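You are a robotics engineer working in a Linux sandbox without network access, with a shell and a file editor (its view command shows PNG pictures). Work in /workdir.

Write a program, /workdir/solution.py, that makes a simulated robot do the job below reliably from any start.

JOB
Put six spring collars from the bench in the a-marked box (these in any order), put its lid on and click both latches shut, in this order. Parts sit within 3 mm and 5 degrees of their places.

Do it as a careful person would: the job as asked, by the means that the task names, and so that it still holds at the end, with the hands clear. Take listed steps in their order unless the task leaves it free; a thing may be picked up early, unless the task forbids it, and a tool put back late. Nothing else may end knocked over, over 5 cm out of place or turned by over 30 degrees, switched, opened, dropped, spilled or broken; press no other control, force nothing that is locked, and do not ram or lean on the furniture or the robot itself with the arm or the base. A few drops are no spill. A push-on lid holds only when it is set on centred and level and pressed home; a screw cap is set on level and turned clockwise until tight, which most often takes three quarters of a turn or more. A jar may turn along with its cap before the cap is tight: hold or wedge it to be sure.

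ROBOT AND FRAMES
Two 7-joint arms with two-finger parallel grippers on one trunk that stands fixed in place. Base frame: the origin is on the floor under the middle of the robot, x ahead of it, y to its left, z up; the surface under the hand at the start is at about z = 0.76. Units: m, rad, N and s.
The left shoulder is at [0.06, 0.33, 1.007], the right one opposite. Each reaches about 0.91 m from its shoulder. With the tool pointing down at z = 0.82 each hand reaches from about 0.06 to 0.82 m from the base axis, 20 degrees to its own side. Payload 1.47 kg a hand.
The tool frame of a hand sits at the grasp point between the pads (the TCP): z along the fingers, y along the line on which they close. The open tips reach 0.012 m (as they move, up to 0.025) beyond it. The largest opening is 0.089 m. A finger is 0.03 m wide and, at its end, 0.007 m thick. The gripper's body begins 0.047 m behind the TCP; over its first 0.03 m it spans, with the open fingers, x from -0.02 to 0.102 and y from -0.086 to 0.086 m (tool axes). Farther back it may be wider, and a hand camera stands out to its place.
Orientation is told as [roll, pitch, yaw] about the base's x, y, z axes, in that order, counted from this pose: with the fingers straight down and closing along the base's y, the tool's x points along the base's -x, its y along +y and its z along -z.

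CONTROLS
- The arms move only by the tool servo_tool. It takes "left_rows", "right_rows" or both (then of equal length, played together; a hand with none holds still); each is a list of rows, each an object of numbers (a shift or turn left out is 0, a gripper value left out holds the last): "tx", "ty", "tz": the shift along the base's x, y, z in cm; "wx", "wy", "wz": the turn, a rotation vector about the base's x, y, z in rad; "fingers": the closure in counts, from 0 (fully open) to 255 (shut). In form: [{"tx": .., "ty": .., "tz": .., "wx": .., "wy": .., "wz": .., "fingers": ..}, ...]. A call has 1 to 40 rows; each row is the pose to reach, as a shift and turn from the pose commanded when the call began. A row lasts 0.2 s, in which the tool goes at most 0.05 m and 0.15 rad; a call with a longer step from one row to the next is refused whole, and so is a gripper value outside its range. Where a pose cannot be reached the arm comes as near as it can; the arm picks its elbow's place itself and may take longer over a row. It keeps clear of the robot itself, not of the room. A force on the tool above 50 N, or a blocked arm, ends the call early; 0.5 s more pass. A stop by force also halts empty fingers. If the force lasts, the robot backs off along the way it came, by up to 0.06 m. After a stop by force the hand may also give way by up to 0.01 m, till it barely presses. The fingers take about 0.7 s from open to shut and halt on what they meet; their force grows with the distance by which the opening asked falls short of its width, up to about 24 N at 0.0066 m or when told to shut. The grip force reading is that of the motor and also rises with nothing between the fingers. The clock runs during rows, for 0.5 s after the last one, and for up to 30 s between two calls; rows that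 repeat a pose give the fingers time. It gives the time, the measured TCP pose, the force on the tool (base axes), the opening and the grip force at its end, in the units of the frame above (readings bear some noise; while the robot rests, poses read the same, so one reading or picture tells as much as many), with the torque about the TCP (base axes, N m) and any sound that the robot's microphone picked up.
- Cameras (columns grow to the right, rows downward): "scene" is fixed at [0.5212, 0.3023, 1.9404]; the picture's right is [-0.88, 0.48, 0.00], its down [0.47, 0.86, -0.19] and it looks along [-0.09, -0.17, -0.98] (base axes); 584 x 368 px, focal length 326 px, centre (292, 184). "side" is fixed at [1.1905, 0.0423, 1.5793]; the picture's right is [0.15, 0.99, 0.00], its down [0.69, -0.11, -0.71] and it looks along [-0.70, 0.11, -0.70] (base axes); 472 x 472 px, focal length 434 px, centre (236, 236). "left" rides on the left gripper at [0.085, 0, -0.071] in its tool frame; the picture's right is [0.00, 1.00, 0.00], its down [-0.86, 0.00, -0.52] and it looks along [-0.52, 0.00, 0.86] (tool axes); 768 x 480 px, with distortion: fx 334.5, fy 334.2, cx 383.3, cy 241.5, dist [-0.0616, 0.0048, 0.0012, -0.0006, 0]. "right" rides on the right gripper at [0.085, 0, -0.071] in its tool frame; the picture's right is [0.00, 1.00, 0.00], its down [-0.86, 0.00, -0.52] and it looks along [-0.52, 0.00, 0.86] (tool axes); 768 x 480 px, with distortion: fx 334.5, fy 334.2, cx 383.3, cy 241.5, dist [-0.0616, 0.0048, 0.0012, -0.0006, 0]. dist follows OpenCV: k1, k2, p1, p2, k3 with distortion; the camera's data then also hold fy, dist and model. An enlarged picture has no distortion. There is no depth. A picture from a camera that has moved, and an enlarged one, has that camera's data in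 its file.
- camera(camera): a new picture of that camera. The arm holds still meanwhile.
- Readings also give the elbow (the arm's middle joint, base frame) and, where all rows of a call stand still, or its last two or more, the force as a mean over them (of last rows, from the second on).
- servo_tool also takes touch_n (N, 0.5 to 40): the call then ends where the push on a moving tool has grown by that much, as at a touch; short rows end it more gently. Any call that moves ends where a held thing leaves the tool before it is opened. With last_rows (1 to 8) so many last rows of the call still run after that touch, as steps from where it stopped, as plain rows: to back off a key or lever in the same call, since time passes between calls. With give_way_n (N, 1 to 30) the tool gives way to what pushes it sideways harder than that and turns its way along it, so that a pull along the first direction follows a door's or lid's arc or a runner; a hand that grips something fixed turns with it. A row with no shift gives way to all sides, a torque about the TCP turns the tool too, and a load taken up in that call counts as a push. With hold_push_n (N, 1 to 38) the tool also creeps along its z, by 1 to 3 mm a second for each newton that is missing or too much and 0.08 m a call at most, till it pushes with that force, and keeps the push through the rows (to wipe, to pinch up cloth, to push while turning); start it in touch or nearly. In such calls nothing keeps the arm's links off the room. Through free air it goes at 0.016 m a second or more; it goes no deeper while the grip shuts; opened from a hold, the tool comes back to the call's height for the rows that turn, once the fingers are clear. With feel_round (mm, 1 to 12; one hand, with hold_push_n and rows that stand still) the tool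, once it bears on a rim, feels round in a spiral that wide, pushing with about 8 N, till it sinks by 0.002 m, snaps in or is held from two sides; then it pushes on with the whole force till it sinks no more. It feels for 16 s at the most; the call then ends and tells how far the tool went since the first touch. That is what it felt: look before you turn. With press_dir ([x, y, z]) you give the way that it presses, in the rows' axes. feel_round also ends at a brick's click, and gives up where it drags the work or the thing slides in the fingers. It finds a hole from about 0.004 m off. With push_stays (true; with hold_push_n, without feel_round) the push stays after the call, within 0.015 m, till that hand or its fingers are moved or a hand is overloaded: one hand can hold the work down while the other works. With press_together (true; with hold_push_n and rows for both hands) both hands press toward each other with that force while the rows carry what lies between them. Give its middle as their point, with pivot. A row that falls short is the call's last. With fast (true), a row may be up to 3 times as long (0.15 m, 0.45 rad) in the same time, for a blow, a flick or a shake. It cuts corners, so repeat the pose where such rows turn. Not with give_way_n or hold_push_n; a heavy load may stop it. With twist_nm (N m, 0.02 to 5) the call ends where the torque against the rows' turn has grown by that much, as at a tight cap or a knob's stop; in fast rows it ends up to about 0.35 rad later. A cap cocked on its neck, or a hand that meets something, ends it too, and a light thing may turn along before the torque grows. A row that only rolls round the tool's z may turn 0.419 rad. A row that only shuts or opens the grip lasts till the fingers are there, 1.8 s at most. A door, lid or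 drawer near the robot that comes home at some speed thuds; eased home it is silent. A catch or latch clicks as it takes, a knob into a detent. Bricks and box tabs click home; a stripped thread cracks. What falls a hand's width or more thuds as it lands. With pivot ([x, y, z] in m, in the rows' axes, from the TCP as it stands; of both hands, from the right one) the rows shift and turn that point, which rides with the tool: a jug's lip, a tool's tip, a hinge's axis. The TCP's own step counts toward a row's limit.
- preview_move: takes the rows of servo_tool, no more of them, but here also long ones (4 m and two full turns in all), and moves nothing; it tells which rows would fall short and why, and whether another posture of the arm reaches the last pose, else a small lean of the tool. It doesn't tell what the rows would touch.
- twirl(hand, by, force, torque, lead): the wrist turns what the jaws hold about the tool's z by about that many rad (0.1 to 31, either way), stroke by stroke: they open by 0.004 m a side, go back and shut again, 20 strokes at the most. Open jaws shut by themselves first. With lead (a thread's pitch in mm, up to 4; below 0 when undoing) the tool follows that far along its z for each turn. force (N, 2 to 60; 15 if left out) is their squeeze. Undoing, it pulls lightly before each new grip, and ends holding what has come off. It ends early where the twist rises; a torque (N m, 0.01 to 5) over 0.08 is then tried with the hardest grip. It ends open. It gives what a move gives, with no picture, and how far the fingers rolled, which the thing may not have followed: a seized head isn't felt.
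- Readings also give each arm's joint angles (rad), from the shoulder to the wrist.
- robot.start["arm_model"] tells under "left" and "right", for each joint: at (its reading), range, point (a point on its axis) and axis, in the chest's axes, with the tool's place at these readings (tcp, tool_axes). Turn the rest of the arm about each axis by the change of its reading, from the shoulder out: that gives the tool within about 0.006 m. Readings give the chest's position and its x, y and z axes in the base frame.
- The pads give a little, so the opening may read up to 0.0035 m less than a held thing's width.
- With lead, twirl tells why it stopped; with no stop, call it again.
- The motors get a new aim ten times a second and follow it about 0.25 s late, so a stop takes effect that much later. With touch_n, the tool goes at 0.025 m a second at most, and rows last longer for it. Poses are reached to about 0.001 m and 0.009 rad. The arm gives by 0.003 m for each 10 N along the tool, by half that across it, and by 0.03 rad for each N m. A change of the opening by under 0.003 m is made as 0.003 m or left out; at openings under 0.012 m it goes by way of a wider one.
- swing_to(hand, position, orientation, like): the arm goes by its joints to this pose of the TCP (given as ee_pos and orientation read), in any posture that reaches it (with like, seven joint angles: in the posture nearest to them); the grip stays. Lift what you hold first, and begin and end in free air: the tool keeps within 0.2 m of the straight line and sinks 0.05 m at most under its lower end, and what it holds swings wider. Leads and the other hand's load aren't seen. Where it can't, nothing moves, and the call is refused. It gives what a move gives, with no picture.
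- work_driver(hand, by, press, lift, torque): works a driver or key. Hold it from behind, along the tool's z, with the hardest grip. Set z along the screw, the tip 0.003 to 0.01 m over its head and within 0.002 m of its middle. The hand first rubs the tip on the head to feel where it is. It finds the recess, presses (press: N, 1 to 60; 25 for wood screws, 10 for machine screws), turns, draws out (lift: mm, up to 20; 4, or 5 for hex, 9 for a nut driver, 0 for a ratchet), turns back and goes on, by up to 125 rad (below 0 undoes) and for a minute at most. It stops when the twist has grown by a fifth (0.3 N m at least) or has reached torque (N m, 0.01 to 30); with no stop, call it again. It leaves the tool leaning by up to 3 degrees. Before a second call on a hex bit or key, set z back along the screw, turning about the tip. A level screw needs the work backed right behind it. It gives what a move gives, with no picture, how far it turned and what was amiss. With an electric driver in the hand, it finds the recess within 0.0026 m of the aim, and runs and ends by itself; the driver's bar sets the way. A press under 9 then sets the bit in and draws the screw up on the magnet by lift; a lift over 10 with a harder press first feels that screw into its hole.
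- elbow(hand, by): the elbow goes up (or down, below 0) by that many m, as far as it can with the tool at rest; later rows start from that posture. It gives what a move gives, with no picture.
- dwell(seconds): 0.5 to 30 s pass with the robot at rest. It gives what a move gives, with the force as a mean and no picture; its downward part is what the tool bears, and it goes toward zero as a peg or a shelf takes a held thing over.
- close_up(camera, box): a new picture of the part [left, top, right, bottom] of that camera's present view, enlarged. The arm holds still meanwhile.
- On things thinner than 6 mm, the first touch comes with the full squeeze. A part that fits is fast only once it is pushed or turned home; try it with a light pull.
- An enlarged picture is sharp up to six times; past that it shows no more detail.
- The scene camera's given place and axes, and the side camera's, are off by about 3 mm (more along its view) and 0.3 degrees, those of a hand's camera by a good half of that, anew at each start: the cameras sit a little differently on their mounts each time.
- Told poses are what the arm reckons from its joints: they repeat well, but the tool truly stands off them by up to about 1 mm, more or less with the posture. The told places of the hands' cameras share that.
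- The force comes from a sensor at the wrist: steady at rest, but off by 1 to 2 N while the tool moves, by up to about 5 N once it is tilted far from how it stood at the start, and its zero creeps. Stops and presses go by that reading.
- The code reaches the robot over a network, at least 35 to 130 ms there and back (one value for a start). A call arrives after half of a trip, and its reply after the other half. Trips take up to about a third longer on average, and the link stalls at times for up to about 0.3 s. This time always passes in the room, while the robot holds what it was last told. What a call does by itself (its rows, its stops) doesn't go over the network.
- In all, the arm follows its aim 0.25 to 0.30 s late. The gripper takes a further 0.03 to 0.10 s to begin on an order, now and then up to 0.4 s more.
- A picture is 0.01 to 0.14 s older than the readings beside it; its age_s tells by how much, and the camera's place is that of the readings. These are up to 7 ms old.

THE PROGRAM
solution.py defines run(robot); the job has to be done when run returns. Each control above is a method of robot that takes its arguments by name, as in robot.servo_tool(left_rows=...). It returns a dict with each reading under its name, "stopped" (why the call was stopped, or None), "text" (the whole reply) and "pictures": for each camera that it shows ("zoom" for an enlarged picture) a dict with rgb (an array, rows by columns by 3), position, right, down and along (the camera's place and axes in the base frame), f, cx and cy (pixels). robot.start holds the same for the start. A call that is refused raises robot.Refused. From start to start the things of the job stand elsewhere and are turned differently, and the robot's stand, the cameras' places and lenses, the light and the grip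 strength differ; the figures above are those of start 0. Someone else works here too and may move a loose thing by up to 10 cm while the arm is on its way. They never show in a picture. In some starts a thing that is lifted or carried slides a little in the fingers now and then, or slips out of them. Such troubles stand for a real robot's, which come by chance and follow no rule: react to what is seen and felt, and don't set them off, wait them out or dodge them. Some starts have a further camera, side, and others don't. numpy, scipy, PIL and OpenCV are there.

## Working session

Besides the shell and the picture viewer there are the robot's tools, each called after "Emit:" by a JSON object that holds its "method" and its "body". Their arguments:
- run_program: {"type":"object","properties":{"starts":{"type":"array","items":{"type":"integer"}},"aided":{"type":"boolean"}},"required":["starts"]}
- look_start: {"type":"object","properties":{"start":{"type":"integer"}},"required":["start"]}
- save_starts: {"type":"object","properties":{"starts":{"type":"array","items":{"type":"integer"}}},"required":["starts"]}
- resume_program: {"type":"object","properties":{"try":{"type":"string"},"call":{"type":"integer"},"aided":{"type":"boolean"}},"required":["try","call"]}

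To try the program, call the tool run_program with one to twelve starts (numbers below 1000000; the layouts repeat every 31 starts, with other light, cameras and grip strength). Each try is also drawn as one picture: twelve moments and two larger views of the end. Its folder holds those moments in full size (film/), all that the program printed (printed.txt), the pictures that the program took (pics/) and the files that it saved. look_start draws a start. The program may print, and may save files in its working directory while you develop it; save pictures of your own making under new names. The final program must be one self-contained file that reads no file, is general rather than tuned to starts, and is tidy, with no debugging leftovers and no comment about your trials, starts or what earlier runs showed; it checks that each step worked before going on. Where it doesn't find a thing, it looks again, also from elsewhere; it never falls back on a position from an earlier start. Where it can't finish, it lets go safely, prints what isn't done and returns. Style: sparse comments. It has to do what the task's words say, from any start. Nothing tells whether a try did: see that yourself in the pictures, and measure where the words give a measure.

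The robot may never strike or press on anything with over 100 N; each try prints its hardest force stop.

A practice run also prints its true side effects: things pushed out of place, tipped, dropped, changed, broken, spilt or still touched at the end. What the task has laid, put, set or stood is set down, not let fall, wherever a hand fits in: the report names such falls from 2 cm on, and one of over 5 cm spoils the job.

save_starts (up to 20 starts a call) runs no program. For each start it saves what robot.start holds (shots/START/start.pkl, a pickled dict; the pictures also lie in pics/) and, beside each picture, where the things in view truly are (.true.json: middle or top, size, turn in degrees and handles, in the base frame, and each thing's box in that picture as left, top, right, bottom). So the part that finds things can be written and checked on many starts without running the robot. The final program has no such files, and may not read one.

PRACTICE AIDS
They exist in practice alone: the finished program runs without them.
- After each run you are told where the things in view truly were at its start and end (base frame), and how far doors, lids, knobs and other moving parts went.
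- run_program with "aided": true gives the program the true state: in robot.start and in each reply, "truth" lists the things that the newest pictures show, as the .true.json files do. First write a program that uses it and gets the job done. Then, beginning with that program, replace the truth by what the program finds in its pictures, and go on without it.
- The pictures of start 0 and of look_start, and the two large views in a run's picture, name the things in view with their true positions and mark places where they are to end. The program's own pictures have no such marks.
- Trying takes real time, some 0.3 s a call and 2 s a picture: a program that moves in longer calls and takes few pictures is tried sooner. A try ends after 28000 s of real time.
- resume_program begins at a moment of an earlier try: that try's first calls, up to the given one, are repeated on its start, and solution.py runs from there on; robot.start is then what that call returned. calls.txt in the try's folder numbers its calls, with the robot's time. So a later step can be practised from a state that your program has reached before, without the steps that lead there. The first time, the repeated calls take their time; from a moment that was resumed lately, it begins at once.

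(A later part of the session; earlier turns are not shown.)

Emit:
{"method": "run_program", "body": {"starts": [249,250,251,253,255,257,260,262,264,268,271,274]}}

```text
start 249: the program ran to its end; ended at 529 s after 320 calls; force stops 0; side effects: none; picture: runs/073_start249/film.png
truly, at the start (base frame, m): spring collar middle [0.671, -0.371, 0.771], turned -9.0 degrees; A-marked box top [0.594, 0.086, 0.763], turned -30.0 degrees; spring collar middle [0.469, -0.267, 0.771], turned -8.0 degrees; spring collar middle [0.618, -0.26, 0.771], turned -1.0 degrees; spring collar middle [0.753, -0.169, 0.771], turned -87.0 degrees; spring collar middle [0.451, -0.158, 0.771], turned 6.0 degrees; spring collar middle [0.489, -0.397, 0.771], turned -24.0 degrees; A-marked box middle [0.594, 0.086, 0.848], turned -30.0 degrees; A-marked box lid middle [0.573, 0.411, 0.768], turned 4.0 degrees; A-marked box front latch middle [0.473, 0.156, 0.911], turned to 165.0 degrees (shut 0.0, open 165.0); grey latch tongue middle [0.464, 0.161, 0.904], turned to 0.0 degrees (shut 0.0, open 20.0); collar grip middle [0.433, -0.173, 0.775], turned to -0.0 degrees (shut 0.0, open 40.0); collar grip middle [0.448, -0.278, 0.775], turned to -0.0 degrees (shut 0.0, open 40.0); A-marked box rear latch middle [0.716, 0.015, 0.911], turned to 165.0 degrees (shut 0.0, open 165.0); grey latch tongue middle [0.724, 0.01, 0.904], turned to 0.0 degrees (shut 0.0, open 20.0); collar grip middle [0.466, -0.402, 0.775], turned to -0.0 degrees (shut 0.0, open 40.0)
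truly, at the end (base frame, m): spring collar middle [0.555, 0.1, 0.816], turned -29.0 degrees; spring collar middle [0.645, 0.076, 0.795], turned 151.0 degrees; spring collar middle [0.638, 0.078, 0.815], turned 153.0 degrees; A-marked box middle [0.596, 0.085, 0.848], turned -30.0 degrees; A-marked box lid middle [0.597, 0.086, 0.933], turned -30.0 degrees; red gym shorts middle [0.502, 0.666, 0.79], its own corners (two of the hem, then the upper outer ends) [[0.458, 0.553, 0.785], [0.431, 0.668, 0.761], [0.578, 0.702, 0.762], [0.478, 0.532, 0.767]], the middle of its top edge [0.625, 0.631, 0.776], 19% lying open
truly, parts that move: A-marked box front latch turns from 0 (shut) to 165 (open) degrees: 165 at the start, -0 to 165 on the way, -0 at the end; grey latch tongue turns from 0 (shut) to 20 (open) degrees: 0 at the start, 0 to 0 on the way, 0 at the end; collar grip turns from 0 (shut) to 40 (open) degrees: -0 at the start, -0 to -0 on the way, -0 at the end; collar grip turns from 0 (shut) to 40 (open) degrees: -0 at the start, -0 to -0 on the way, -0 at the end; A-marked box rear latch turns from 0 (shut) to 165 (open) degrees: 165 at the start, -0 to 165 on the way, -0 at the end; grey latch tongue turns from 0 (shut) to 20 (open) degrees: 0 at the start, 0 to 0 on the way, 0 at the end; collar grip turns from 0 (shut) to 40 (open) degrees: -0 at the start, -0 to -0 on the way, -0 at the end; collar grip turns from 0 (shut) to 40 (open) degrees: -0 at the start, -0 to -0 on the way, -0 at the end
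no clear way for the left hand; trying again
no clear way for the left hand; trying again
Done.

start 250: the program ran to its end; ended at 502 s after 299 calls; force stops 0; side effects: none; picture: runs/073_start250/film.png
truly, at the start (base frame, m): spring collar middle [0.523, -0.066, 0.771], turned -5.0 degrees; A-marked box top [0.697, 0.3, 0.763], turned -74.0 degrees; spring collar middle [0.52, 0.041, 0.771], turned -3.0 degrees; spring collar middle [0.808, -0.006, 0.771], turned -102.0 degrees; spring collar middle [0.67, -0.05, 0.771], turned 0.0 degrees; spring collar middle [0.72, -0.2, 0.771], turned -7.0 degrees; spring collar middle [0.526, -0.19, 0.771], turned 13.0 degrees; A-marked box middle [0.697, 0.3, 0.848], turned -74.0 degrees; A-marked box lid middle [0.585, 0.609, 0.768], turned -2.0 degrees; collar grip middle [0.502, -0.079, 0.775], turned to -0.0 degrees (shut 0.0, open 40.0); collar grip middle [0.5, 0.028, 0.775], turned to -0.0 degrees (shut 0.0, open 40.0); collar grip middle [0.51, -0.208, 0.775], turned to -0.0 degrees (shut 0.0, open 40.0); collar grip middle [0.65, -0.064, 0.775], turned to -0.0 degrees (shut 0.0, open 40.0)
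truly, at the end (base frame, m): spring collar middle [0.719, 0.257, 0.774], turned 108.0 degrees; spring collar middle [0.716, 0.256, 0.795], turned 109.0 degrees; spring collar middle [0.714, 0.253, 0.815], turned 112.0 degrees; A-marked box middle [0.697, 0.3, 0.848], turned -74.0 degrees; A-marked box lid middle [0.698, 0.3, 0.933], turned -74.0 degrees; grey latch tongue middle [0.661, 0.426, 0.943], turned to -0.0 degrees (shut 0.0, open 20.0); A-marked box front latch middle [0.659, 0.434, 0.933], turned to -0.0 degrees (shut 0.0, open 165.0)
truly, parts that move: collar grip turns from 0 (shut) to 40 (open) degrees: -0 at the start, -0 to -0 on the way, -0 at the end; collar grip turns from 0 (shut) to 40 (open) degrees: -0 at the start, -0 to -0 on the way, -0 at the end; collar grip turns from 0 (shut) to 40 (open) degrees: -0 at the start, -0 to -0 on the way, -0 at the end; collar grip turns from 0 (shut) to 40 (open) degrees: -0 at the start, -0 to -0 on the way, -0 at the end; A-marked box front latch turns from 0 (shut) to 165 (open) degrees: 165 at the start, -0 to 165 on the way, -0 at the end; grey latch tongue turns from 0 (shut) to 20 (open) degrees: 0 at the start, 0 to 0 on the way, 0 at the end; grey latch tongue turns from 0 (shut) to 20 (open) degrees: 0 at the start, 0 to 0 on the way, 0 at the end; grey strap end turns from 0 (shut) to 33 (open) degrees: -0 at the start, -0 to -0 on the way, -0 at the end
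Done.

start 251: the program ran to its end; ended at 453 s after 272 calls; force stops 0; side effects: none; picture: runs/073_start251/film.png
truly, at the start (base frame, m): spring collar middle [0.423, -0.336, 0.771], turned 15.0 degrees; A-marked box top [0.508, 0.16, 0.763], turned 73.0 degrees; spring collar middle [0.554, -0.187, 0.771], turned 3.0 degrees; spring collar middle [0.388, -0.215, 0.771], turned -5.0 degrees; spring collar middle [0.7, -0.149, 0.771], turned -99.0 degrees; spring collar middle [0.403, -0.111, 0.771], turned -1.0 degrees; spring collar middle [0.651, -0.339, 0.771], turned -16.0 degrees; A-marked box middle [0.508, 0.16, 0.848], turned 73.0 degrees; A-marked box lid middle [0.536, 0.467, 0.768], turned -3.0 degrees; A-marked box front latch middle [0.466, 0.026, 0.911], turned to 165.0 degrees (shut 0.0, open 165.0); grey latch tongue middle [0.463, 0.017, 0.904], turned to 0.0 degrees (shut 0.0, open 20.0); collar grip middle [0.367, -0.227, 0.775], turned to -0.0 degrees (shut 0.0, open 40.0); collar grip middle [0.383, -0.125, 0.775], turned to -0.0 degrees (shut 0.0, open 40.0); collar grip middle [0.536, -0.202, 0.775], turned to -0.0 degrees (shut 0.0, open 40.0); collar grip middle [0.408, -0.355, 0.775], turned to -0.0 degrees (shut 0.0, open 40.0); A-marked box rear latch middle [0.549, 0.295, 0.911], turned to 165.0 degrees (shut 0.0, open 165.0)
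truly, at the end (base frame, m): spring collar middle [0.507, 0.116, 0.795], turned 76.0 degrees; spring collar middle [0.505, 0.127, 0.815], turned 73.0 degrees; spring collar middle [0.513, 0.201, 0.816], turned -108.0 degrees; A-marked box middle [0.507, 0.159, 0.848], turned 73.0 degrees; A-marked box lid middle [0.508, 0.159, 0.933], turned 73.0 degrees; red gym shorts middle [0.452, 0.716, 0.79], its own corners (two of the hem, then the upper outer ends) [[0.408, 0.603, 0.785], [0.381, 0.718, 0.761], [0.528, 0.752, 0.762], [0.428, 0.582, 0.767]], the middle of its top edge [0.575, 0.681, 0.776], 19% lying open; grey latch tongue middle [0.546, 0.285, 0.943], turned to -0.0 degrees (shut 0.0, open 20.0); A-marked box rear latch middle [0.548, 0.292, 0.933], turned to -0.0 degrees (shut 0.0, open 165.0)
truly, parts that move: A-marked box front latch turns from 0 (shut) to 165 (open) degrees: 165 at the start, -0 to 165 on the way, -0 at the end; grey latch tongue turns from 0 (shut) to 20 (open) degrees: 0 at the start, 0 to 1.8 on the way, -0 at the end; collar grip turns from 0 (shut) to 40 (open) degrees: -0 at the start, -0 to -0 on the way, -0 at the end; collar grip turns from 0 (shut) to 40 (open) degrees: -0 at the start, -0 to -0 on the way, -0 at the end; collar grip turns from 0 (shut) to 40 (open) degrees: -0 at the start, -0 to -0 on the way, -0 at the end; collar grip turns from 0 (shut) to 40 (open) degrees: -0 at the start, -0 to -0 on the way, -0 at the end; A-marked box rear latch turns from 0 (shut) to 165 (open) degrees: 165 at the start, -0 to 165 on the way, -0 at the end; grey latch tongue turns from 0 (shut) to 20 (open) degrees: 0 at the start, 0 to 0 on the way, 0 at the end
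Done.

start 253: the program ran to its end; ended at 515 s after 301 calls; force stops 0; side effects: none; picture: runs/073_start253/film.png
truly, at the start (base frame, m): spring collar middle [0.858, -0.045, 0.771], turned -69.0 degrees; A-marked box top [0.7, 0.24, 0.763], turned 109.0 degrees; spring collar middle [0.545, -0.227, 0.771], turned 14.0 degrees; spring collar middle [0.761, -0.227, 0.771], turned -15.0 degrees; spring collar middle [0.558, -0.106, 0.771], turned -13.0 degrees; spring collar middle [0.572, -0.005, 0.771], turned 4.0 degrees; spring collar middle [0.715, -0.111, 0.771], turned -4.0 degrees; A-marked box middle [0.7, 0.24, 0.848], turned 109.0 degrees; A-marked box lid middle [0.657, 0.565, 0.768], turned 4.0 degrees; collar grip middle [0.536, -0.115, 0.775], turned to -0.0 degrees (shut 0.0, open 40.0); A-marked box rear latch middle [0.655, 0.373, 0.911], turned to 165.0 degrees (shut 0.0, open 165.0); grey latch tongue middle [0.652, 0.382, 0.904], turned to 0.0 degrees (shut 0.0, open 20.0); collar grip middle [0.554, -0.02, 0.775], turned to -0.0 degrees (shut 0.0, open 40.0); collar grip middle [0.53, -0.246, 0.775], turned to -0.0 degrees (shut 0.0, open 40.0); A-marked box front latch middle [0.745, 0.107, 0.911], turned to 165.0 degrees (shut 0.0, open 165.0); grey latch tongue middle [0.748, 0.097, 0.904], turned to 0.0 degrees (shut 0.0, open 20.0)
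truly, at the end (base frame, m): A-marked box top [0.701, 0.239, 0.763], turned 108.0 degrees; spring collar middle [0.679, 0.275, 0.774], turned -71.0 degrees; spring collar middle [0.677, 0.277, 0.795], turned -72.0 degrees; spring collar middle [0.72, 0.202, 0.815], turned 110.0 degrees; spring collar middle [0.678, 0.277, 0.816], turned -72.0 degrees; A-marked box middle [0.701, 0.239, 0.848], turned 108.0 degrees; A-marked box lid middle [0.701, 0.24, 0.933], turned -72.0 degrees
truly, parts that move: collar grip turns from 0 (shut) to 40 (open) degrees: -0 at the start, -0 to -0 on the way, -0 at the end; A-marked box rear latch turns from 0 (shut) to 165 (open) degrees: 165 at the start, -0 to 165 on the way, -0 at the end; grey latch tongue turns from 0 (shut) to 20 (open) degrees: 0 at the start, 0 to 0 on the way, 0 at the end; collar grip turns from 0 (shut) to 40 (open) degrees: -0 at the start, -0 to -0 on the way, -0 at the end; collar grip turns from 0 (shut) to 40 (open) degrees: -0 at the start, -0 to -0 on the way, -0 at the end; A-marked box front latch turns from 0 (shut) to 165 (open) degrees: 165 at the start, -0 to 165 on the way, -0 at the end; grey latch tongue turns from 0 (shut) to 20 (open) degrees: 0 at the start, 0 to 0 on the way, 0 at the end; A-marked box lid handle slides from 0 (shut) to 22 (open) mm: -0 at the start, -0 to 8.5 on the way, -0 at the end
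Done.

start 255: the program ran to its end; ended at 480 s after 286 calls; force stops 0; side effects: none; picture: runs/073_start255/film.png
truly, at the start (base frame, m): spring collar middle [0.58, -0.235, 0.771], turned -7.0 degrees; A-marked box top [0.49, 0.227, 0.763], turned 55.0 degrees; spring collar middle [0.664, -0.04, 0.771], turned -109.0 degrees; spring collar middle [0.377, -0.1, 0.771], turned -2.0 degrees; spring collar middle [0.52, -0.1, 0.771], turned 0.0 degrees; spring collar middle [0.389, -0.234, 0.771], turned 25.0 degrees; spring collar middle [0.36, -0.01, 0.771], turned 0.0 degrees; A-marked box middle [0.49, 0.227, 0.848], turned 55.0 degrees; A-marked box lid middle [0.441, 0.54, 0.768], turned -9.0 degrees; A-marked box front latch middle [0.41, 0.111, 0.911], turned to 165.0 degrees (shut 0.0, open 165.0); grey latch tongue middle [0.404, 0.103, 0.904], turned to 0.0 degrees (shut 0.0, open 20.0); collar grip middle [0.357, -0.114, 0.775], turned to -0.0 degrees (shut 0.0, open 40.0); collar grip middle [0.34, -0.024, 0.775], turned to -0.0 degrees (shut 0.0, open 40.0); collar grip middle [0.5, -0.114, 0.775], turned to -0.0 degrees (shut 0.0, open 40.0); collar grip middle [0.377, -0.255, 0.775], turned to -0.0 degrees (shut 0.0, open 40.0); A-marked box rear latch middle [0.57, 0.342, 0.911], turned to 165.0 degrees (shut 0.0, open 165.0)
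truly, at the end (base frame, m): spring collar middle [0.476, 0.196, 0.795], turned 56.0 degrees; spring collar middle [0.506, 0.269, 0.795], turned -122.0 degrees; spring collar middle [0.47, 0.186, 0.815], turned 59.0 degrees; spring collar middle [0.505, 0.266, 0.815], turned -125.0 degrees; A-marked box middle [0.49, 0.227, 0.848], turned 56.0 degrees; A-marked box lid middle [0.491, 0.226, 0.933], turned 56.0 degrees; grey latch tongue middle [0.564, 0.336, 0.943], turned to -0.0 degrees (shut 0.0, open 20.0); A-marked box rear latch middle [0.568, 0.342, 0.933], turned to -0.0 degrees (shut 0.0, open 165.0); grey strap end middle [0.514, 0.26, 0.937], turned to 0.0 degrees (shut 0.0, open 33.0); A-marked box lid handle middle [0.491, 0.226, 0.937], slid to -0.0 (shut 0.0, open 0.022)
truly, parts that move: A-marked box front latch turns from 0 (shut) to 165 (open) degrees: 165 at the start, -0 to 165 on the way, -0 at the end; grey latch tongue turns from 0 (shut) to 20 (open) degrees: 0 at the start, 0 to 2.2 on the way, -0 at the end; collar grip turns from 0 (shut) to 40 (open) degrees: -0 at the start, -0 to -0 on the way, -0 at the end; collar grip turns from 0 (shut) to 40 (open) degrees: -0 at the start, -0 to -0 on the way, -0 at the end; collar grip turns from 0 (shut) to 40 (open) degrees: -0 at the start, -0 to -0 on the way, -0 at the end; collar grip turns from 0 (shut) to 40 (open) degrees: -0 at the start, -0 to -0 on the way, -0 at the end; A-marked box rear latch turns from 0 (shut) to 165 (open) degrees: 165 at the start, -0 to 165 on the way, -0 at the end; grey latch tongue turns from 0 (shut) to 20 (open) degrees: 0 at the start, 0 to 0 on the way, 0 at the end
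Done.

start 257: the program ran to its end; ended at 556 s after 340 calls; force stops 0; side effects: none; picture: runs/073_start257/film.png
truly, at the start (base frame, m): spring collar middle [0.41, -0.11, 0.771], turned 0.0 degrees; A-marked box top [0.484, 0.135, 0.763], turned 67.0 degrees; spring collar middle [0.705, -0.34, 0.771], turned -19.0 degrees; spring collar middle [0.711, -0.132, 0.771], turned -94.0 degrees; spring collar middle [0.568, -0.17, 0.771], turned 9.0 degrees; spring collar middle [0.463, -0.337, 0.771], turned -11.0 degrees; spring collar middle [0.41, -0.204, 0.771], turned -12.0 degrees; A-marked box middle [0.484, 0.135, 0.848], turned 67.0 degrees; A-marked box lid middle [0.515, 0.443, 0.768], turned -9.0 degrees; A-marked box front latch middle [0.429, 0.006, 0.911], turned to 165.0 degrees (shut 0.0, open 165.0); grey latch tongue middle [0.425, -0.003, 0.904], turned to 0.0 degrees (shut 0.0, open 20.0); A-marked box rear latch middle [0.538, 0.265, 0.911], turned to 165.0 degrees (shut 0.0, open 165.0); grey latch tongue middle [0.542, 0.274, 0.904], turned to 0.0 degrees (shut 0.0, open 20.0); collar grip middle [0.39, -0.124, 0.775], turned to -0.0 degrees (shut 0.0, open 40.0); collar grip middle [0.388, -0.214, 0.775], turned to -0.0 degrees (shut 0.0, open 40.0); collar grip middle [0.551, -0.186, 0.775], turned to -0.0 degrees (shut 0.0, open 40.0)
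truly, at the end (base frame, m): spring collar middle [0.491, 0.175, 0.795], turned -113.0 degrees; spring collar middle [0.475, 0.091, 0.815], turned 68.0 degrees; spring collar middle [0.492, 0.176, 0.815], turned -111.0 degrees; A-marked box middle [0.484, 0.134, 0.848], turned 67.0 degrees; A-marked box lid middle [0.485, 0.134, 0.933], turned 67.0 degrees; red gym shorts middle [0.452, 0.716, 0.79], its own corners (two of the hem, then the upper outer ends) [[0.408, 0.603, 0.785], [0.381, 0.718, 0.761], [0.528, 0.752, 0.762], [0.428, 0.582, 0.767]], the middle of its top edge [0.575, 0.681, 0.776], 19% lying open; grey latch tongue middle [0.535, 0.255, 0.943], turned to -0.0 degrees (shut 0.0, open 20.0); A-marked box rear latch middle [0.538, 0.262, 0.933], turned to -0.0 degrees (shut 0.0, open 165.0)
truly, parts that move: A-marked box front latch turns from 0 (shut) to 165 (open) degrees: 165 at the start, -0 to 165 on the way, -0 at the end; grey latch tongue turns from 0 (shut) to 20 (open) degrees: 0 at the start, 0 to 0 on the way, 0 at the end; A-marked box rear latch turns from 0 (shut) to 165 (open) degrees: 165 at the start, -0 to 165 on the way, -0 at the end; grey latch tongue turns from 0 (shut) to 20 (open) degrees: 0 at the start, 0 to 0 on the way, 0 at the end; collar grip turns from 0 (shut) to 40 (open) degrees: -0 at the start, -0 to -0 on the way, -0 at the end; collar grip turns from 0 (shut) to 40 (open) degrees: -0 at the start, -0 to -0 on the way, -0 at the end; collar grip turns from 0 (shut) to 40 (open) degrees: -0 at the start, -0 to -0 on the way, -0 at the end; collar grip turns from 0 (shut) to 40 (open) degrees: -0 at the start, -0 to -0 on the way, -0 at the end
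the lid slipped from the fingers; trying again
the lid has to be laid flat and in easy reach first; trying again
the lid slipped from the fingers; trying again
Done.

start 260: the program ran to its end; ended at 437 s after 242 calls; force stops 0; side effects: none; picture: runs/073_start260/film.png
truly, at the start (base frame, m): spring collar middle [0.707, -0.146, 0.771], turned -85.0 degrees; A-marked box top [0.556, 0.118, 0.763], turned -50.0 degrees; spring collar middle [0.566, -0.175, 0.771], turned 6.0 degrees; spring collar middle [0.619, -0.35, 0.771], turned -16.0 degrees; spring collar middle [0.414, -0.321, 0.771], turned 10.0 degrees; spring collar middle [0.41, -0.11, 0.771], turned 0.0 degrees; spring collar middle [0.41, -0.204, 0.771], turned -12.0 degrees; A-marked box middle [0.556, 0.118, 0.848], turned -50.0 degrees; A-marked box lid middle [0.585, 0.424, 0.768], turned 180.0 degrees; A-marked box front latch middle [0.466, 0.226, 0.911], turned to 165.0 degrees (shut 0.0, open 165.0); grey latch tongue middle [0.459, 0.233, 0.904], turned to 0.0 degrees (shut 0.0, open 20.0); collar grip middle [0.39, -0.124, 0.775], turned to -0.0 degrees (shut 0.0, open 40.0); collar grip middle [0.388, -0.214, 0.775], turned to -0.0 degrees (shut 0.0, open 40.0); collar grip middle [0.397, -0.338, 0.775], turned to -0.0 degrees (shut 0.0, open 40.0); collar grip middle [0.548, -0.191, 0.775], turned to -0.0 degrees (shut 0.0, open 40.0); A-marked box rear latch middle [0.646, 0.01, 0.911], turned to 165.0 degrees (shut 0.0, open 165.0)
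truly, at the end (base frame, m): spring collar middle [0.594, 0.089, 0.774], turned 132.0 degrees; spring collar middle [0.591, 0.088, 0.795], turned 137.0 degrees; spring collar middle [0.523, 0.141, 0.795], turned -48.0 degrees; spring collar middle [0.593, 0.088, 0.815], turned 131.0 degrees; spring collar middle [0.526, 0.141, 0.815], turned -50.0 degrees; A-marked box middle [0.558, 0.118, 0.848], turned -51.0 degrees; A-marked box lid middle [0.558, 0.118, 0.933], turned 130.0 degrees; red gym shorts middle [0.452, 0.716, 0.79], its own corners (two of the hem, then the upper outer ends) [[0.408, 0.603, 0.785], [0.381, 0.718, 0.761], [0.528, 0.752, 0.762], [0.428, 0.582, 0.767]], the middle of its top edge [0.575, 0.681, 0.776], 19% lying open; A-marked box front latch middle [0.47, 0.225, 0.933], turned to -0.0 degrees (shut 0.0, open 165.0); grey latch tongue middle [0.475, 0.219, 0.943], turned to -0.0 degrees (shut 0.0, open 20.0)
truly, parts that move: A-marked box front latch turns from 0 (shut) to 165 (open) degrees: 165 at the start, -0 to 165 on the way, -0 at the end; grey latch tongue turns from 0 (shut) to 20 (open) degrees: 0 at the start, 0 to 1.4 on the way, -0 at the end; collar grip turns from 0 (shut) to 40 (open) degrees: -0 at the start, -0 to -0 on the way, -0 at the end; collar grip turns from 0 (shut) to 40 (open) degrees: -0 at the start, -0 to -0 on the way, -0 at the end; collar grip turns from 0 (shut) to 40 (open) degrees: -0 at the start, -0 to -0 on the way, -0 at the end; collar grip turns from 0 (shut) to 40 (open) degrees: -0 at the start, -0 to -0 on the way, -0 at the end; A-marked box rear latch turns from 0 (shut) to 165 (open) degrees: 165 at the start, -0 to 165 on the way, -0 at the end; grey latch tongue turns from 0 (shut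) to 20 (open) degrees: 0 at the start, 0 to 0 on the way, 0 at the end
Done.

start 262: the program ran to its end; ended at 509 s after 300 calls; force stops 0; side effects: none; picture: runs/073_start262/film.png
truly, at the start (base frame, m): spring collar middle [0.618, -0.085, 0.771], turned 5.0 degrees; A-marked box top [0.576, 0.231, 0.763], turned -99.0 degrees; spring collar middle [0.751, -0.025, 0.771], turned -97.0 degrees; spring collar middle [0.718, -0.238, 0.771], turned -14.0 degrees; spring collar middle [0.496, -0.23, 0.771], turned 7.0 degrees; spring collar middle [0.45, -0.005, 0.771], turned 2.0 degrees; spring collar middle [0.441, -0.099, 0.771], turned -4.0 degrees; A-marked box middle [0.576, 0.231, 0.848], turned -99.0 degrees; A-marked box lid middle [0.625, 0.555, 0.768], turned 6.0 degrees; A-marked box rear latch middle [0.554, 0.092, 0.911], turned to 165.0 degrees (shut 0.0, open 165.0); grey latch tongue middle [0.552, 0.082, 0.904], turned to 0.0 degrees (shut 0.0, open 20.0); A-marked box front latch middle [0.599, 0.37, 0.911], turned to 165.0 degrees (shut 0.0, open 165.0); collar grip middle [0.421, -0.111, 0.775], turned to -0.0 degrees (shut 0.0, open 40.0); grey latch tongue middle [0.6, 0.379, 0.904], turned to 0.0 degrees (shut 0.0, open 20.0); collar grip middle [0.431, -0.02, 0.775], turned to -0.0 degrees (shut 0.0, open 40.0); collar grip middle [0.478, -0.246, 0.775], turned to -0.0 degrees (shut 0.0, open 40.0)
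truly, at the end (base frame, m): A-marked box top [0.576, 0.23, 0.763], turned -99.0 degrees; spring collar middle [0.572, 0.273, 0.774], turned -99.0 degrees; spring collar middle [0.572, 0.272, 0.795], turned -100.0 degrees; spring collar middle [0.58, 0.181, 0.815], turned 82.0 degrees; spring collar middle [0.572, 0.276, 0.816], turned -99.0 degrees; A-marked box middle [0.576, 0.23, 0.848], turned -99.0 degrees; A-marked box lid middle [0.577, 0.23, 0.933], turned 81.0 degrees; grey latch tongue middle [0.597, 0.36, 0.943], turned to -0.0 degrees (shut 0.0, open 20.0); A-marked box front latch middle [0.598, 0.367, 0.933], turned to -0.0 degrees (shut 0.0, open 165.0)
truly, parts that move: A-marked box rear latch turns from 0 (shut) to 165 (open) degrees: 165 at the start, -0 to 165 on the way, -0 at the end; grey latch tongue turns from 0 (shut) to 20 (open) degrees: 0 at the start, 0 to 0 on the way, 0 at the end; A-marked box front latch turns from 0 (shut) to 165 (open) degrees: 165 at the start, -0 to 165 on the way, -0 at the end; collar grip turns from 0 (shut) to 40 (open) degrees: -0 at the start, -0 to -0 on the way, -0 at the end; grey latch tongue turns from 0 (shut) to 20 (open) degrees: 0 at the start, 0 to 0 on the way, 0 at the end; collar grip turns from 0 (shut) to 40 (open) degrees: -0 at the start, -0 to -0 on the way, -0 at the end; collar grip turns from 0 (shut) to 40 (open) degrees: -0 at the start, -0 to -0 on the way, -0 at the end; collar grip turns from 0 (shut) to 40 (open) degrees: -0 at the start, -0 to -0 on the way, -0 at the end
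the lid slipped from the fingers; trying again
Done.

start 264: the program ran to its end; ended at 534 s after 308 calls; force stops 0; side effects: none; picture: runs/073_start264/film.png
truly, at the start (base frame, m): spring collar middle [0.722, -0.058, 0.771], turned -92.0 degrees; A-marked box top [0.602, 0.251, 0.763], turned -174.0 degrees; spring collar middle [0.688, -0.231, 0.771], turned 21.0 degrees; spring collar middle [0.569, -0.102, 0.771], turned -3.0 degrees; spring collar middle [0.429, -0.24, 0.771], turned -5.0 degrees; spring collar middle [0.411, -0.129, 0.771], turned -10.0 degrees; spring collar middle [0.378, -0.013, 0.771], turned -4.0 degrees; A-marked box middle [0.602, 0.251, 0.848], turned -174.0 degrees; A-marked box lid middle [0.56, 0.543, 0.768], turned -8.0 degrees; A-marked box rear latch middle [0.463, 0.236, 0.911], turned to 165.0 degrees (shut 0.0, open 165.0); grey latch tongue middle [0.453, 0.235, 0.904], turned to 0.0 degrees (shut 0.0, open 20.0); collar grip middle [0.389, -0.14, 0.775], turned to -0.0 degrees (shut 0.0, open 40.0); collar grip middle [0.357, -0.026, 0.775], turned to -0.0 degrees (shut 0.0, open 40.0); collar grip middle [0.549, -0.114, 0.775], turned to -0.0 degrees (shut 0.0, open 40.0); collar grip middle [0.408, -0.253, 0.775], turned to -0.0 degrees (shut 0.0, open 40.0); collar grip middle [0.709, -0.038, 0.775], turned to -0.0 degrees (shut 0.0, open 40.0)
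truly, at the end (base frame, m): spring collar middle [0.57, 0.238, 0.795], turned 9.0 degrees; spring collar middle [0.641, 0.27, 0.795], turned -170.0 degrees; spring collar middle [0.56, 0.236, 0.816], turned 16.0 degrees; spring collar middle [0.641, 0.269, 0.815], turned -168.0 degrees; A-marked box middle [0.606, 0.254, 0.848], turned -171.0 degrees; A-marked box lid middle [0.606, 0.253, 0.933], turned 9.0 degrees; grey latch tongue middle [0.477, 0.233, 0.943], turned to -0.0 degrees (shut 0.0, open 20.0); A-marked box rear latch middle [0.469, 0.232, 0.933], turned to -0.0 degrees (shut 0.0, open 165.0)
truly, parts that move: A-marked box rear latch turns from 0 (shut) to 165 (open) degrees: 165 at the start, -0 to 165 on the way, -0 at the end; grey latch tongue turns from 0 (shut) to 20 (open) degrees: 0 at the start, 0 to 3.1 on the way, -0 at the end; collar grip turns from 0 (shut) to 40 (open) degrees: -0 at the start, -0 to -0 on the way, -0 at the end; collar grip turns from 0 (shut) to 40 (open) degrees: -0 at the start, -0 to -0 on the way, -0 at the end; collar grip turns from 0 (shut) to 40 (open) degrees: -0 at the start, -0 to -0 on the way, -0 at the end; collar grip turns from 0 (shut) to 40 (open) degrees: -0 at the start, -0 to -0 on the way, -0 at the end; collar grip turns from 0 (shut) to 40 (open) degrees: -0 at the start, -0 to -0 on the way, -0 at the end; collar grip turns from 0 (shut) to 40 (open) degrees: -0 at the start, -0 to -0 on the way, -0 at the end
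Done.

start 268: the program ran to its end; ended at 617 s after 365 calls; force stops 0; side effects: none; picture: runs/073_start268/film.png
truly, at the start (base frame, m): spring collar middle [0.535, -0.272, 0.771], turned -4.0 degrees; A-marked box top [0.545, 0.168, 0.763], turned -122.0 degrees; spring collar middle [0.618, -0.167, 0.771], turned 2.0 degrees; spring collar middle [0.746, -0.09, 0.771], turned -89.0 degrees; spring collar middle [0.467, -0.161, 0.771], turned -2.0 degrees; spring collar middle [0.453, -0.061, 0.771], turned -2.0 degrees; spring collar middle [0.716, -0.303, 0.771], turned -19.0 degrees; A-marked box middle [0.545, 0.168, 0.848], turned -122.0 degrees; A-marked box lid middle [0.553, 0.512, 0.768], turned 2.0 degrees; A-marked box rear latch middle [0.471, 0.049, 0.911], turned to 165.0 degrees (shut 0.0, open 165.0); grey latch tongue middle [0.466, 0.04, 0.904], turned to 0.0 degrees (shut 0.0, open 20.0); collar grip middle [0.447, -0.174, 0.775], turned to -0.0 degrees (shut 0.0, open 40.0); collar grip middle [0.433, -0.074, 0.775], turned to -0.0 degrees (shut 0.0, open 40.0); grey latch tongue middle [0.624, 0.296, 0.904], turned to 0.0 degrees (shut 0.0, open 20.0); collar grip middle [0.515, -0.284, 0.775], turned to -0.0 degrees (shut 0.0, open 40.0); collar grip middle [0.599, -0.182, 0.775], turned to -0.0 degrees (shut 0.0, open 40.0)
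truly, at the end (base frame, m): spring collar middle [0.534, 0.132, 0.774], turned 60.0 degrees; A-marked box top [0.545, 0.169, 0.763], turned -122.0 degrees; spring collar middle [0.562, 0.21, 0.774], turned -116.0 degrees; spring collar middle [0.534, 0.129, 0.815], turned 61.0 degrees; spring collar middle [0.56, 0.209, 0.795], turned -120.0 degrees; spring collar middle [0.558, 0.2, 0.815], turned -123.0 degrees; A-marked box middle [0.545, 0.169, 0.848], turned -122.0 degrees; A-marked box lid middle [0.546, 0.169, 0.933], turned 58.0 degrees
truly, parts that move: A-marked box rear latch turns from 0 (shut) to 165 (open) degrees: 165 at the start, -0 to 165 on the way, -0 at the end; grey latch tongue turns from 0 (shut) to 20 (open) degrees: 0 at the start, 0 to 0 on the way, 0 at the end; collar grip turns from 0 (shut) to 40 (open) degrees: -0 at the start, -0 to -0 on the way, -0 at the end; collar grip turns from 0 (shut) to 40 (open) degrees: -0 at the start, -0 to 0.3 on the way, 0.3 at the end; grey latch tongue turns from 0 (shut) to 20 (open) degrees: 0 at the start, 0 to 0 on the way, 0 at the end; collar grip turns from 0 (shut) to 40 (open) degrees: -0 at the start, -0 to -0 on the way, -0 at the end; collar grip turns from 0 (shut) to 40 (open) degrees: -0 at the start, -0 to -0 on the way, -0 at the end; collar grip turns from 0 (shut) to 40 (open) degrees: -0 at the start, -0 to -0 on the way, -0 at the end
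the lid does not lie level on the box; trying again
the lid did not drop into its seat; trying again
Done.

start 271: the program ran to its end; ended at 588 s after 351 calls; force stops 0; side effects: none; picture: runs/073_start271/film.png
truly, at the start (base frame, m): spring collar middle [0.526, -0.319, 0.771], turned -2.0 degrees; A-marked box top [0.568, 0.122, 0.763], turned -114.0 degrees; spring collar middle [0.758, -0.204, 0.771], turned -88.0 degrees; spring collar middle [0.446, -0.104, 0.771], turned 1.0 degrees; spring collar middle [0.463, -0.218, 0.771], turned -1.0 degrees; spring collar middle [0.62, -0.187, 0.771], turned -1.0 degrees; spring collar middle [0.726, -0.347, 0.771], turned -3.0 degrees; A-marked box middle [0.568, 0.122, 0.848], turned -114.0 degrees; A-marked box lid middle [0.56, 0.455, 0.768], turned 0.0 degrees; grey latch tongue middle [0.507, -0.015, 0.904], turned to 0.0 degrees (shut 0.0, open 20.0); A-marked box rear latch middle [0.511, -0.006, 0.911], turned to 165.0 degrees (shut 0.0, open 165.0); collar grip middle [0.443, -0.232, 0.775], turned to -0.0 degrees (shut 0.0, open 40.0); collar grip middle [0.426, -0.118, 0.775], turned to -0.0 degrees (shut 0.0, open 40.0); collar grip middle [0.506, -0.332, 0.775], turned to -0.0 degrees (shut 0.0, open 40.0); collar grip middle [0.6, -0.2, 0.775], turned to -0.0 degrees (shut 0.0, open 40.0); A-marked box front latch middle [0.625, 0.251, 0.911], turned to 165.0 degrees (shut 0.0, open 165.0)
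truly, at the end (base frame, m): spring collar middle [0.563, 0.078, 0.816], turned 67.0 degrees; spring collar middle [0.576, 0.169, 0.795], turned -114.0 degrees; spring collar middle [0.577, 0.17, 0.815], turned -110.0 degrees; A-marked box middle [0.568, 0.122, 0.848], turned -114.0 degrees; A-marked box lid middle [0.569, 0.122, 0.933], turned 66.0 degrees; red gym shorts middle [0.502, 0.715, 0.79], its own corners (two of the hem, then the upper outer ends) [[0.457, 0.603, 0.785], [0.431, 0.718, 0.761], [0.578, 0.752, 0.762], [0.477, 0.582, 0.766]], the middle of its top edge [0.625, 0.681, 0.776], 19% lying open
truly, parts that move: grey latch tongue turns from 0 (shut) to 20 (open) degrees: 0 at the start, 0 to 1.3 on the way, -0 at the end; A-marked box rear latch turns from 0 (shut) to 165 (open) degrees: 165 at the start, -0 to 165 on the way, -0 at the end; collar grip turns from 0 (shut) to 40 (open) degrees: -0 at the start, -0 to -0 on the way, -0 at the end; collar grip turns from 0 (shut) to 40 (open) degrees: -0 at the start, -0 to 0.2 on the way, 0.2 at the end; collar grip turns from 0 (shut) to 40 (open) degrees: -0 at the start, -0 to -0 on the way, -0 at the end; collar grip turns from 0 (shut) to 40 (open) degrees: -0 at the start, -0 to -0 on the way, -0 at the end; A-marked box front latch turns from 0 (shut) to 165 (open) degrees: 165 at the start, -0 to 165 on the way, -0 at the end; grey latch tongue turns from 0 (shut) to 20 (open) degrees: 0 at the start, 0 to 0 on the way, 0 at the end
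the lid slipped from the fingers; trying again
the lid slipped from the fingers; trying again
the lid slipped from the fingers; trying again
Done.

start 274: the program ran to its end; ended at 434 s after 249 calls; force stops 0; side effects: none; picture: runs/073_start274/film.png
truly, at the start (base frame, m): spring collar middle [0.567, -0.12, 0.771], turned -12.0 degrees; A-marked box top [0.475, 0.19, 0.763], turned 102.0 degrees; spring collar middle [0.401, -0.165, 0.771], turned 3.0 degrees; spring collar middle [0.407, -0.287, 0.771], turned 11.0 degrees; spring collar middle [0.661, -0.288, 0.771], turned 7.0 degrees; spring collar middle [0.389, -0.054, 0.771], turned 2.0 degrees; spring collar middle [0.697, -0.161, 0.771], turned -93.0 degrees; A-marked box middle [0.475, 0.19, 0.848], turned 102.0 degrees; A-marked box lid middle [0.561, 0.498, 0.768], turned -170.0 degrees; A-marked box rear latch middle [0.446, 0.328, 0.911], turned to 165.0 degrees (shut 0.0, open 165.0); grey latch tongue middle [0.444, 0.337, 0.904], turned to 0.0 degrees (shut 0.0, open 20.0); A-marked box front latch middle [0.504, 0.052, 0.911], turned to 165.0 degrees (shut 0.0, open 165.0); grey latch tongue middle [0.506, 0.043, 0.904], turned to 0.0 degrees (shut 0.0, open 20.0); collar grip middle [0.382, -0.18, 0.775], turned to -0.0 degrees (shut 0.0, open 40.0); collar grip middle [0.37, -0.069, 0.775], turned to -0.0 degrees (shut 0.0, open 40.0); collar grip middle [0.545, -0.129, 0.775], turned to -0.0 degrees (shut 0.0, open 40.0)
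truly, at the end (base frame, m): spring collar middle [0.46, 0.227, 0.774], turned -78.0 degrees; spring collar middle [0.46, 0.228, 0.795], turned -77.0 degrees; spring collar middle [0.495, 0.154, 0.816], turned 103.0 degrees; spring collar middle [0.457, 0.23, 0.815], turned -79.0 degrees; A-marked box middle [0.475, 0.189, 0.848], turned 101.0 degrees; A-marked box lid middle [0.476, 0.19, 0.933], turned 101.0 degrees; grey latch tongue middle [0.45, 0.318, 0.943], turned to -0.0 degrees (shut 0.0, open 20.0); A-marked box rear latch middle [0.448, 0.326, 0.933], turned to -0.0 degrees (shut 0.0, open 165.0); grey strap end middle [0.468, 0.229, 0.937], turned to 0.0 degrees (shut 0.0, open 33.0); red gym shorts middle [0.452, 0.766, 0.79], its own corners (two of the hem, then the upper outer ends) [[0.408, 0.653, 0.785], [0.381, 0.768, 0.761], [0.528, 0.802, 0.762], [0.428, 0.632, 0.767]], the middle of its top edge [0.575, 0.731, 0.776], 19% lying open
truly, parts that move: A-marked box rear latch turns from 0 (shut) to 165 (open) degrees: 165 at the start, -0 to 165 on the way, -0 at the end; grey latch tongue turns from 0 (shut) to 20 (open) degrees: 0 at the start, 0 to 0 on the way, 0 at the end; A-marked box front latch turns from 0 (shut) to 165 (open) degrees: 165 at the start, -0 to 165 on the way, -0 at the end; grey latch tongue turns from 0 (shut) to 20 (open) degrees: 0 at the start, 0 to 0 on the way, 0 at the end; collar grip turns from 0 (shut) to 40 (open) degrees: -0 at the start, -0 to -0 on the way, -0 at the end; collar grip turns from 0 (shut) to 40 (open) degrees: -0 at the start, -0 to -0 on the way, -0 at the end; collar grip turns from 0 (shut) to 40 (open) degrees: -0 at the start, -0 to -0 on the way, -0 at the end; collar grip turns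 from 0 (shut) to 40 (open) degrees: -0 at the start, -0 to -0 on the way, -0 at the end
Done.
```

```bash
cd /workdir && python - <<'EOF'
import glob,cv2,numpy as np
ims=[]
for s in (249,250,251,253,255,257,260,262,264,268,271,274):
    f=sorted(glob.glob(f'runs/073_start{s}/film/*'))[-1]; im=cv2.imread(f)
    im=cv2.resize(im,(400,250),interpolation=cv2.INTER_AREA); cv2.putText(im,str(s),(5,18),0,0.6,(0,255,255),2); ims.append(im)
cv2.imwrite('/tmp/ends073.png',np.vstack([np.hstack(ims[i:i+4]) for i in (0,4,8)]))
EOF
for s in 249 268 271 257 262; do echo $s $(grep -c swing_to runs/073_start$s/calls.txt); done; grep -l swing_to runs/073_*/calls.txt; awk '{k=$4; if (k!=p || $0 !~ /preview/) print; p=k}' runs/073_start249/calls.txt | awk 'NR>1 && $1-l>3 {print l" -> "$0} {l=$1}'; ls runs/073_start268/pics | grep png | tail -42 | tr '\n' ' '
```

```text
249 1
268 0
271 0
257 0
262 1
runs/073_start249/calls.txt
runs/073_start253/calls.txt
runs/073_start255/calls.txt
runs/073_start262/calls.txt
155_left.png 158_left.png 165_scene.png 166_side.png 169_left.png 173_left.png 177_left.png 181_left.png 203_left.png 206_left.png 211_left.png 215_left.png 222_left.png 226_left.png 235_left.png 239_left.png 263_scene.png 264_side.png 273_left.png 276_left.png 281_left.png 285_left.png 289_left.png 311_left.png 314_left.png 318_left.png 322_left.png 329_left.png 333_left.png 337_left.png 344_left.png 348_left.png 351_left.png 362_left.png 366_left.png 369_left.png 375_left.png 379_left.png 384_left.png 390_left.png 394_left.png 397_left.png 
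```

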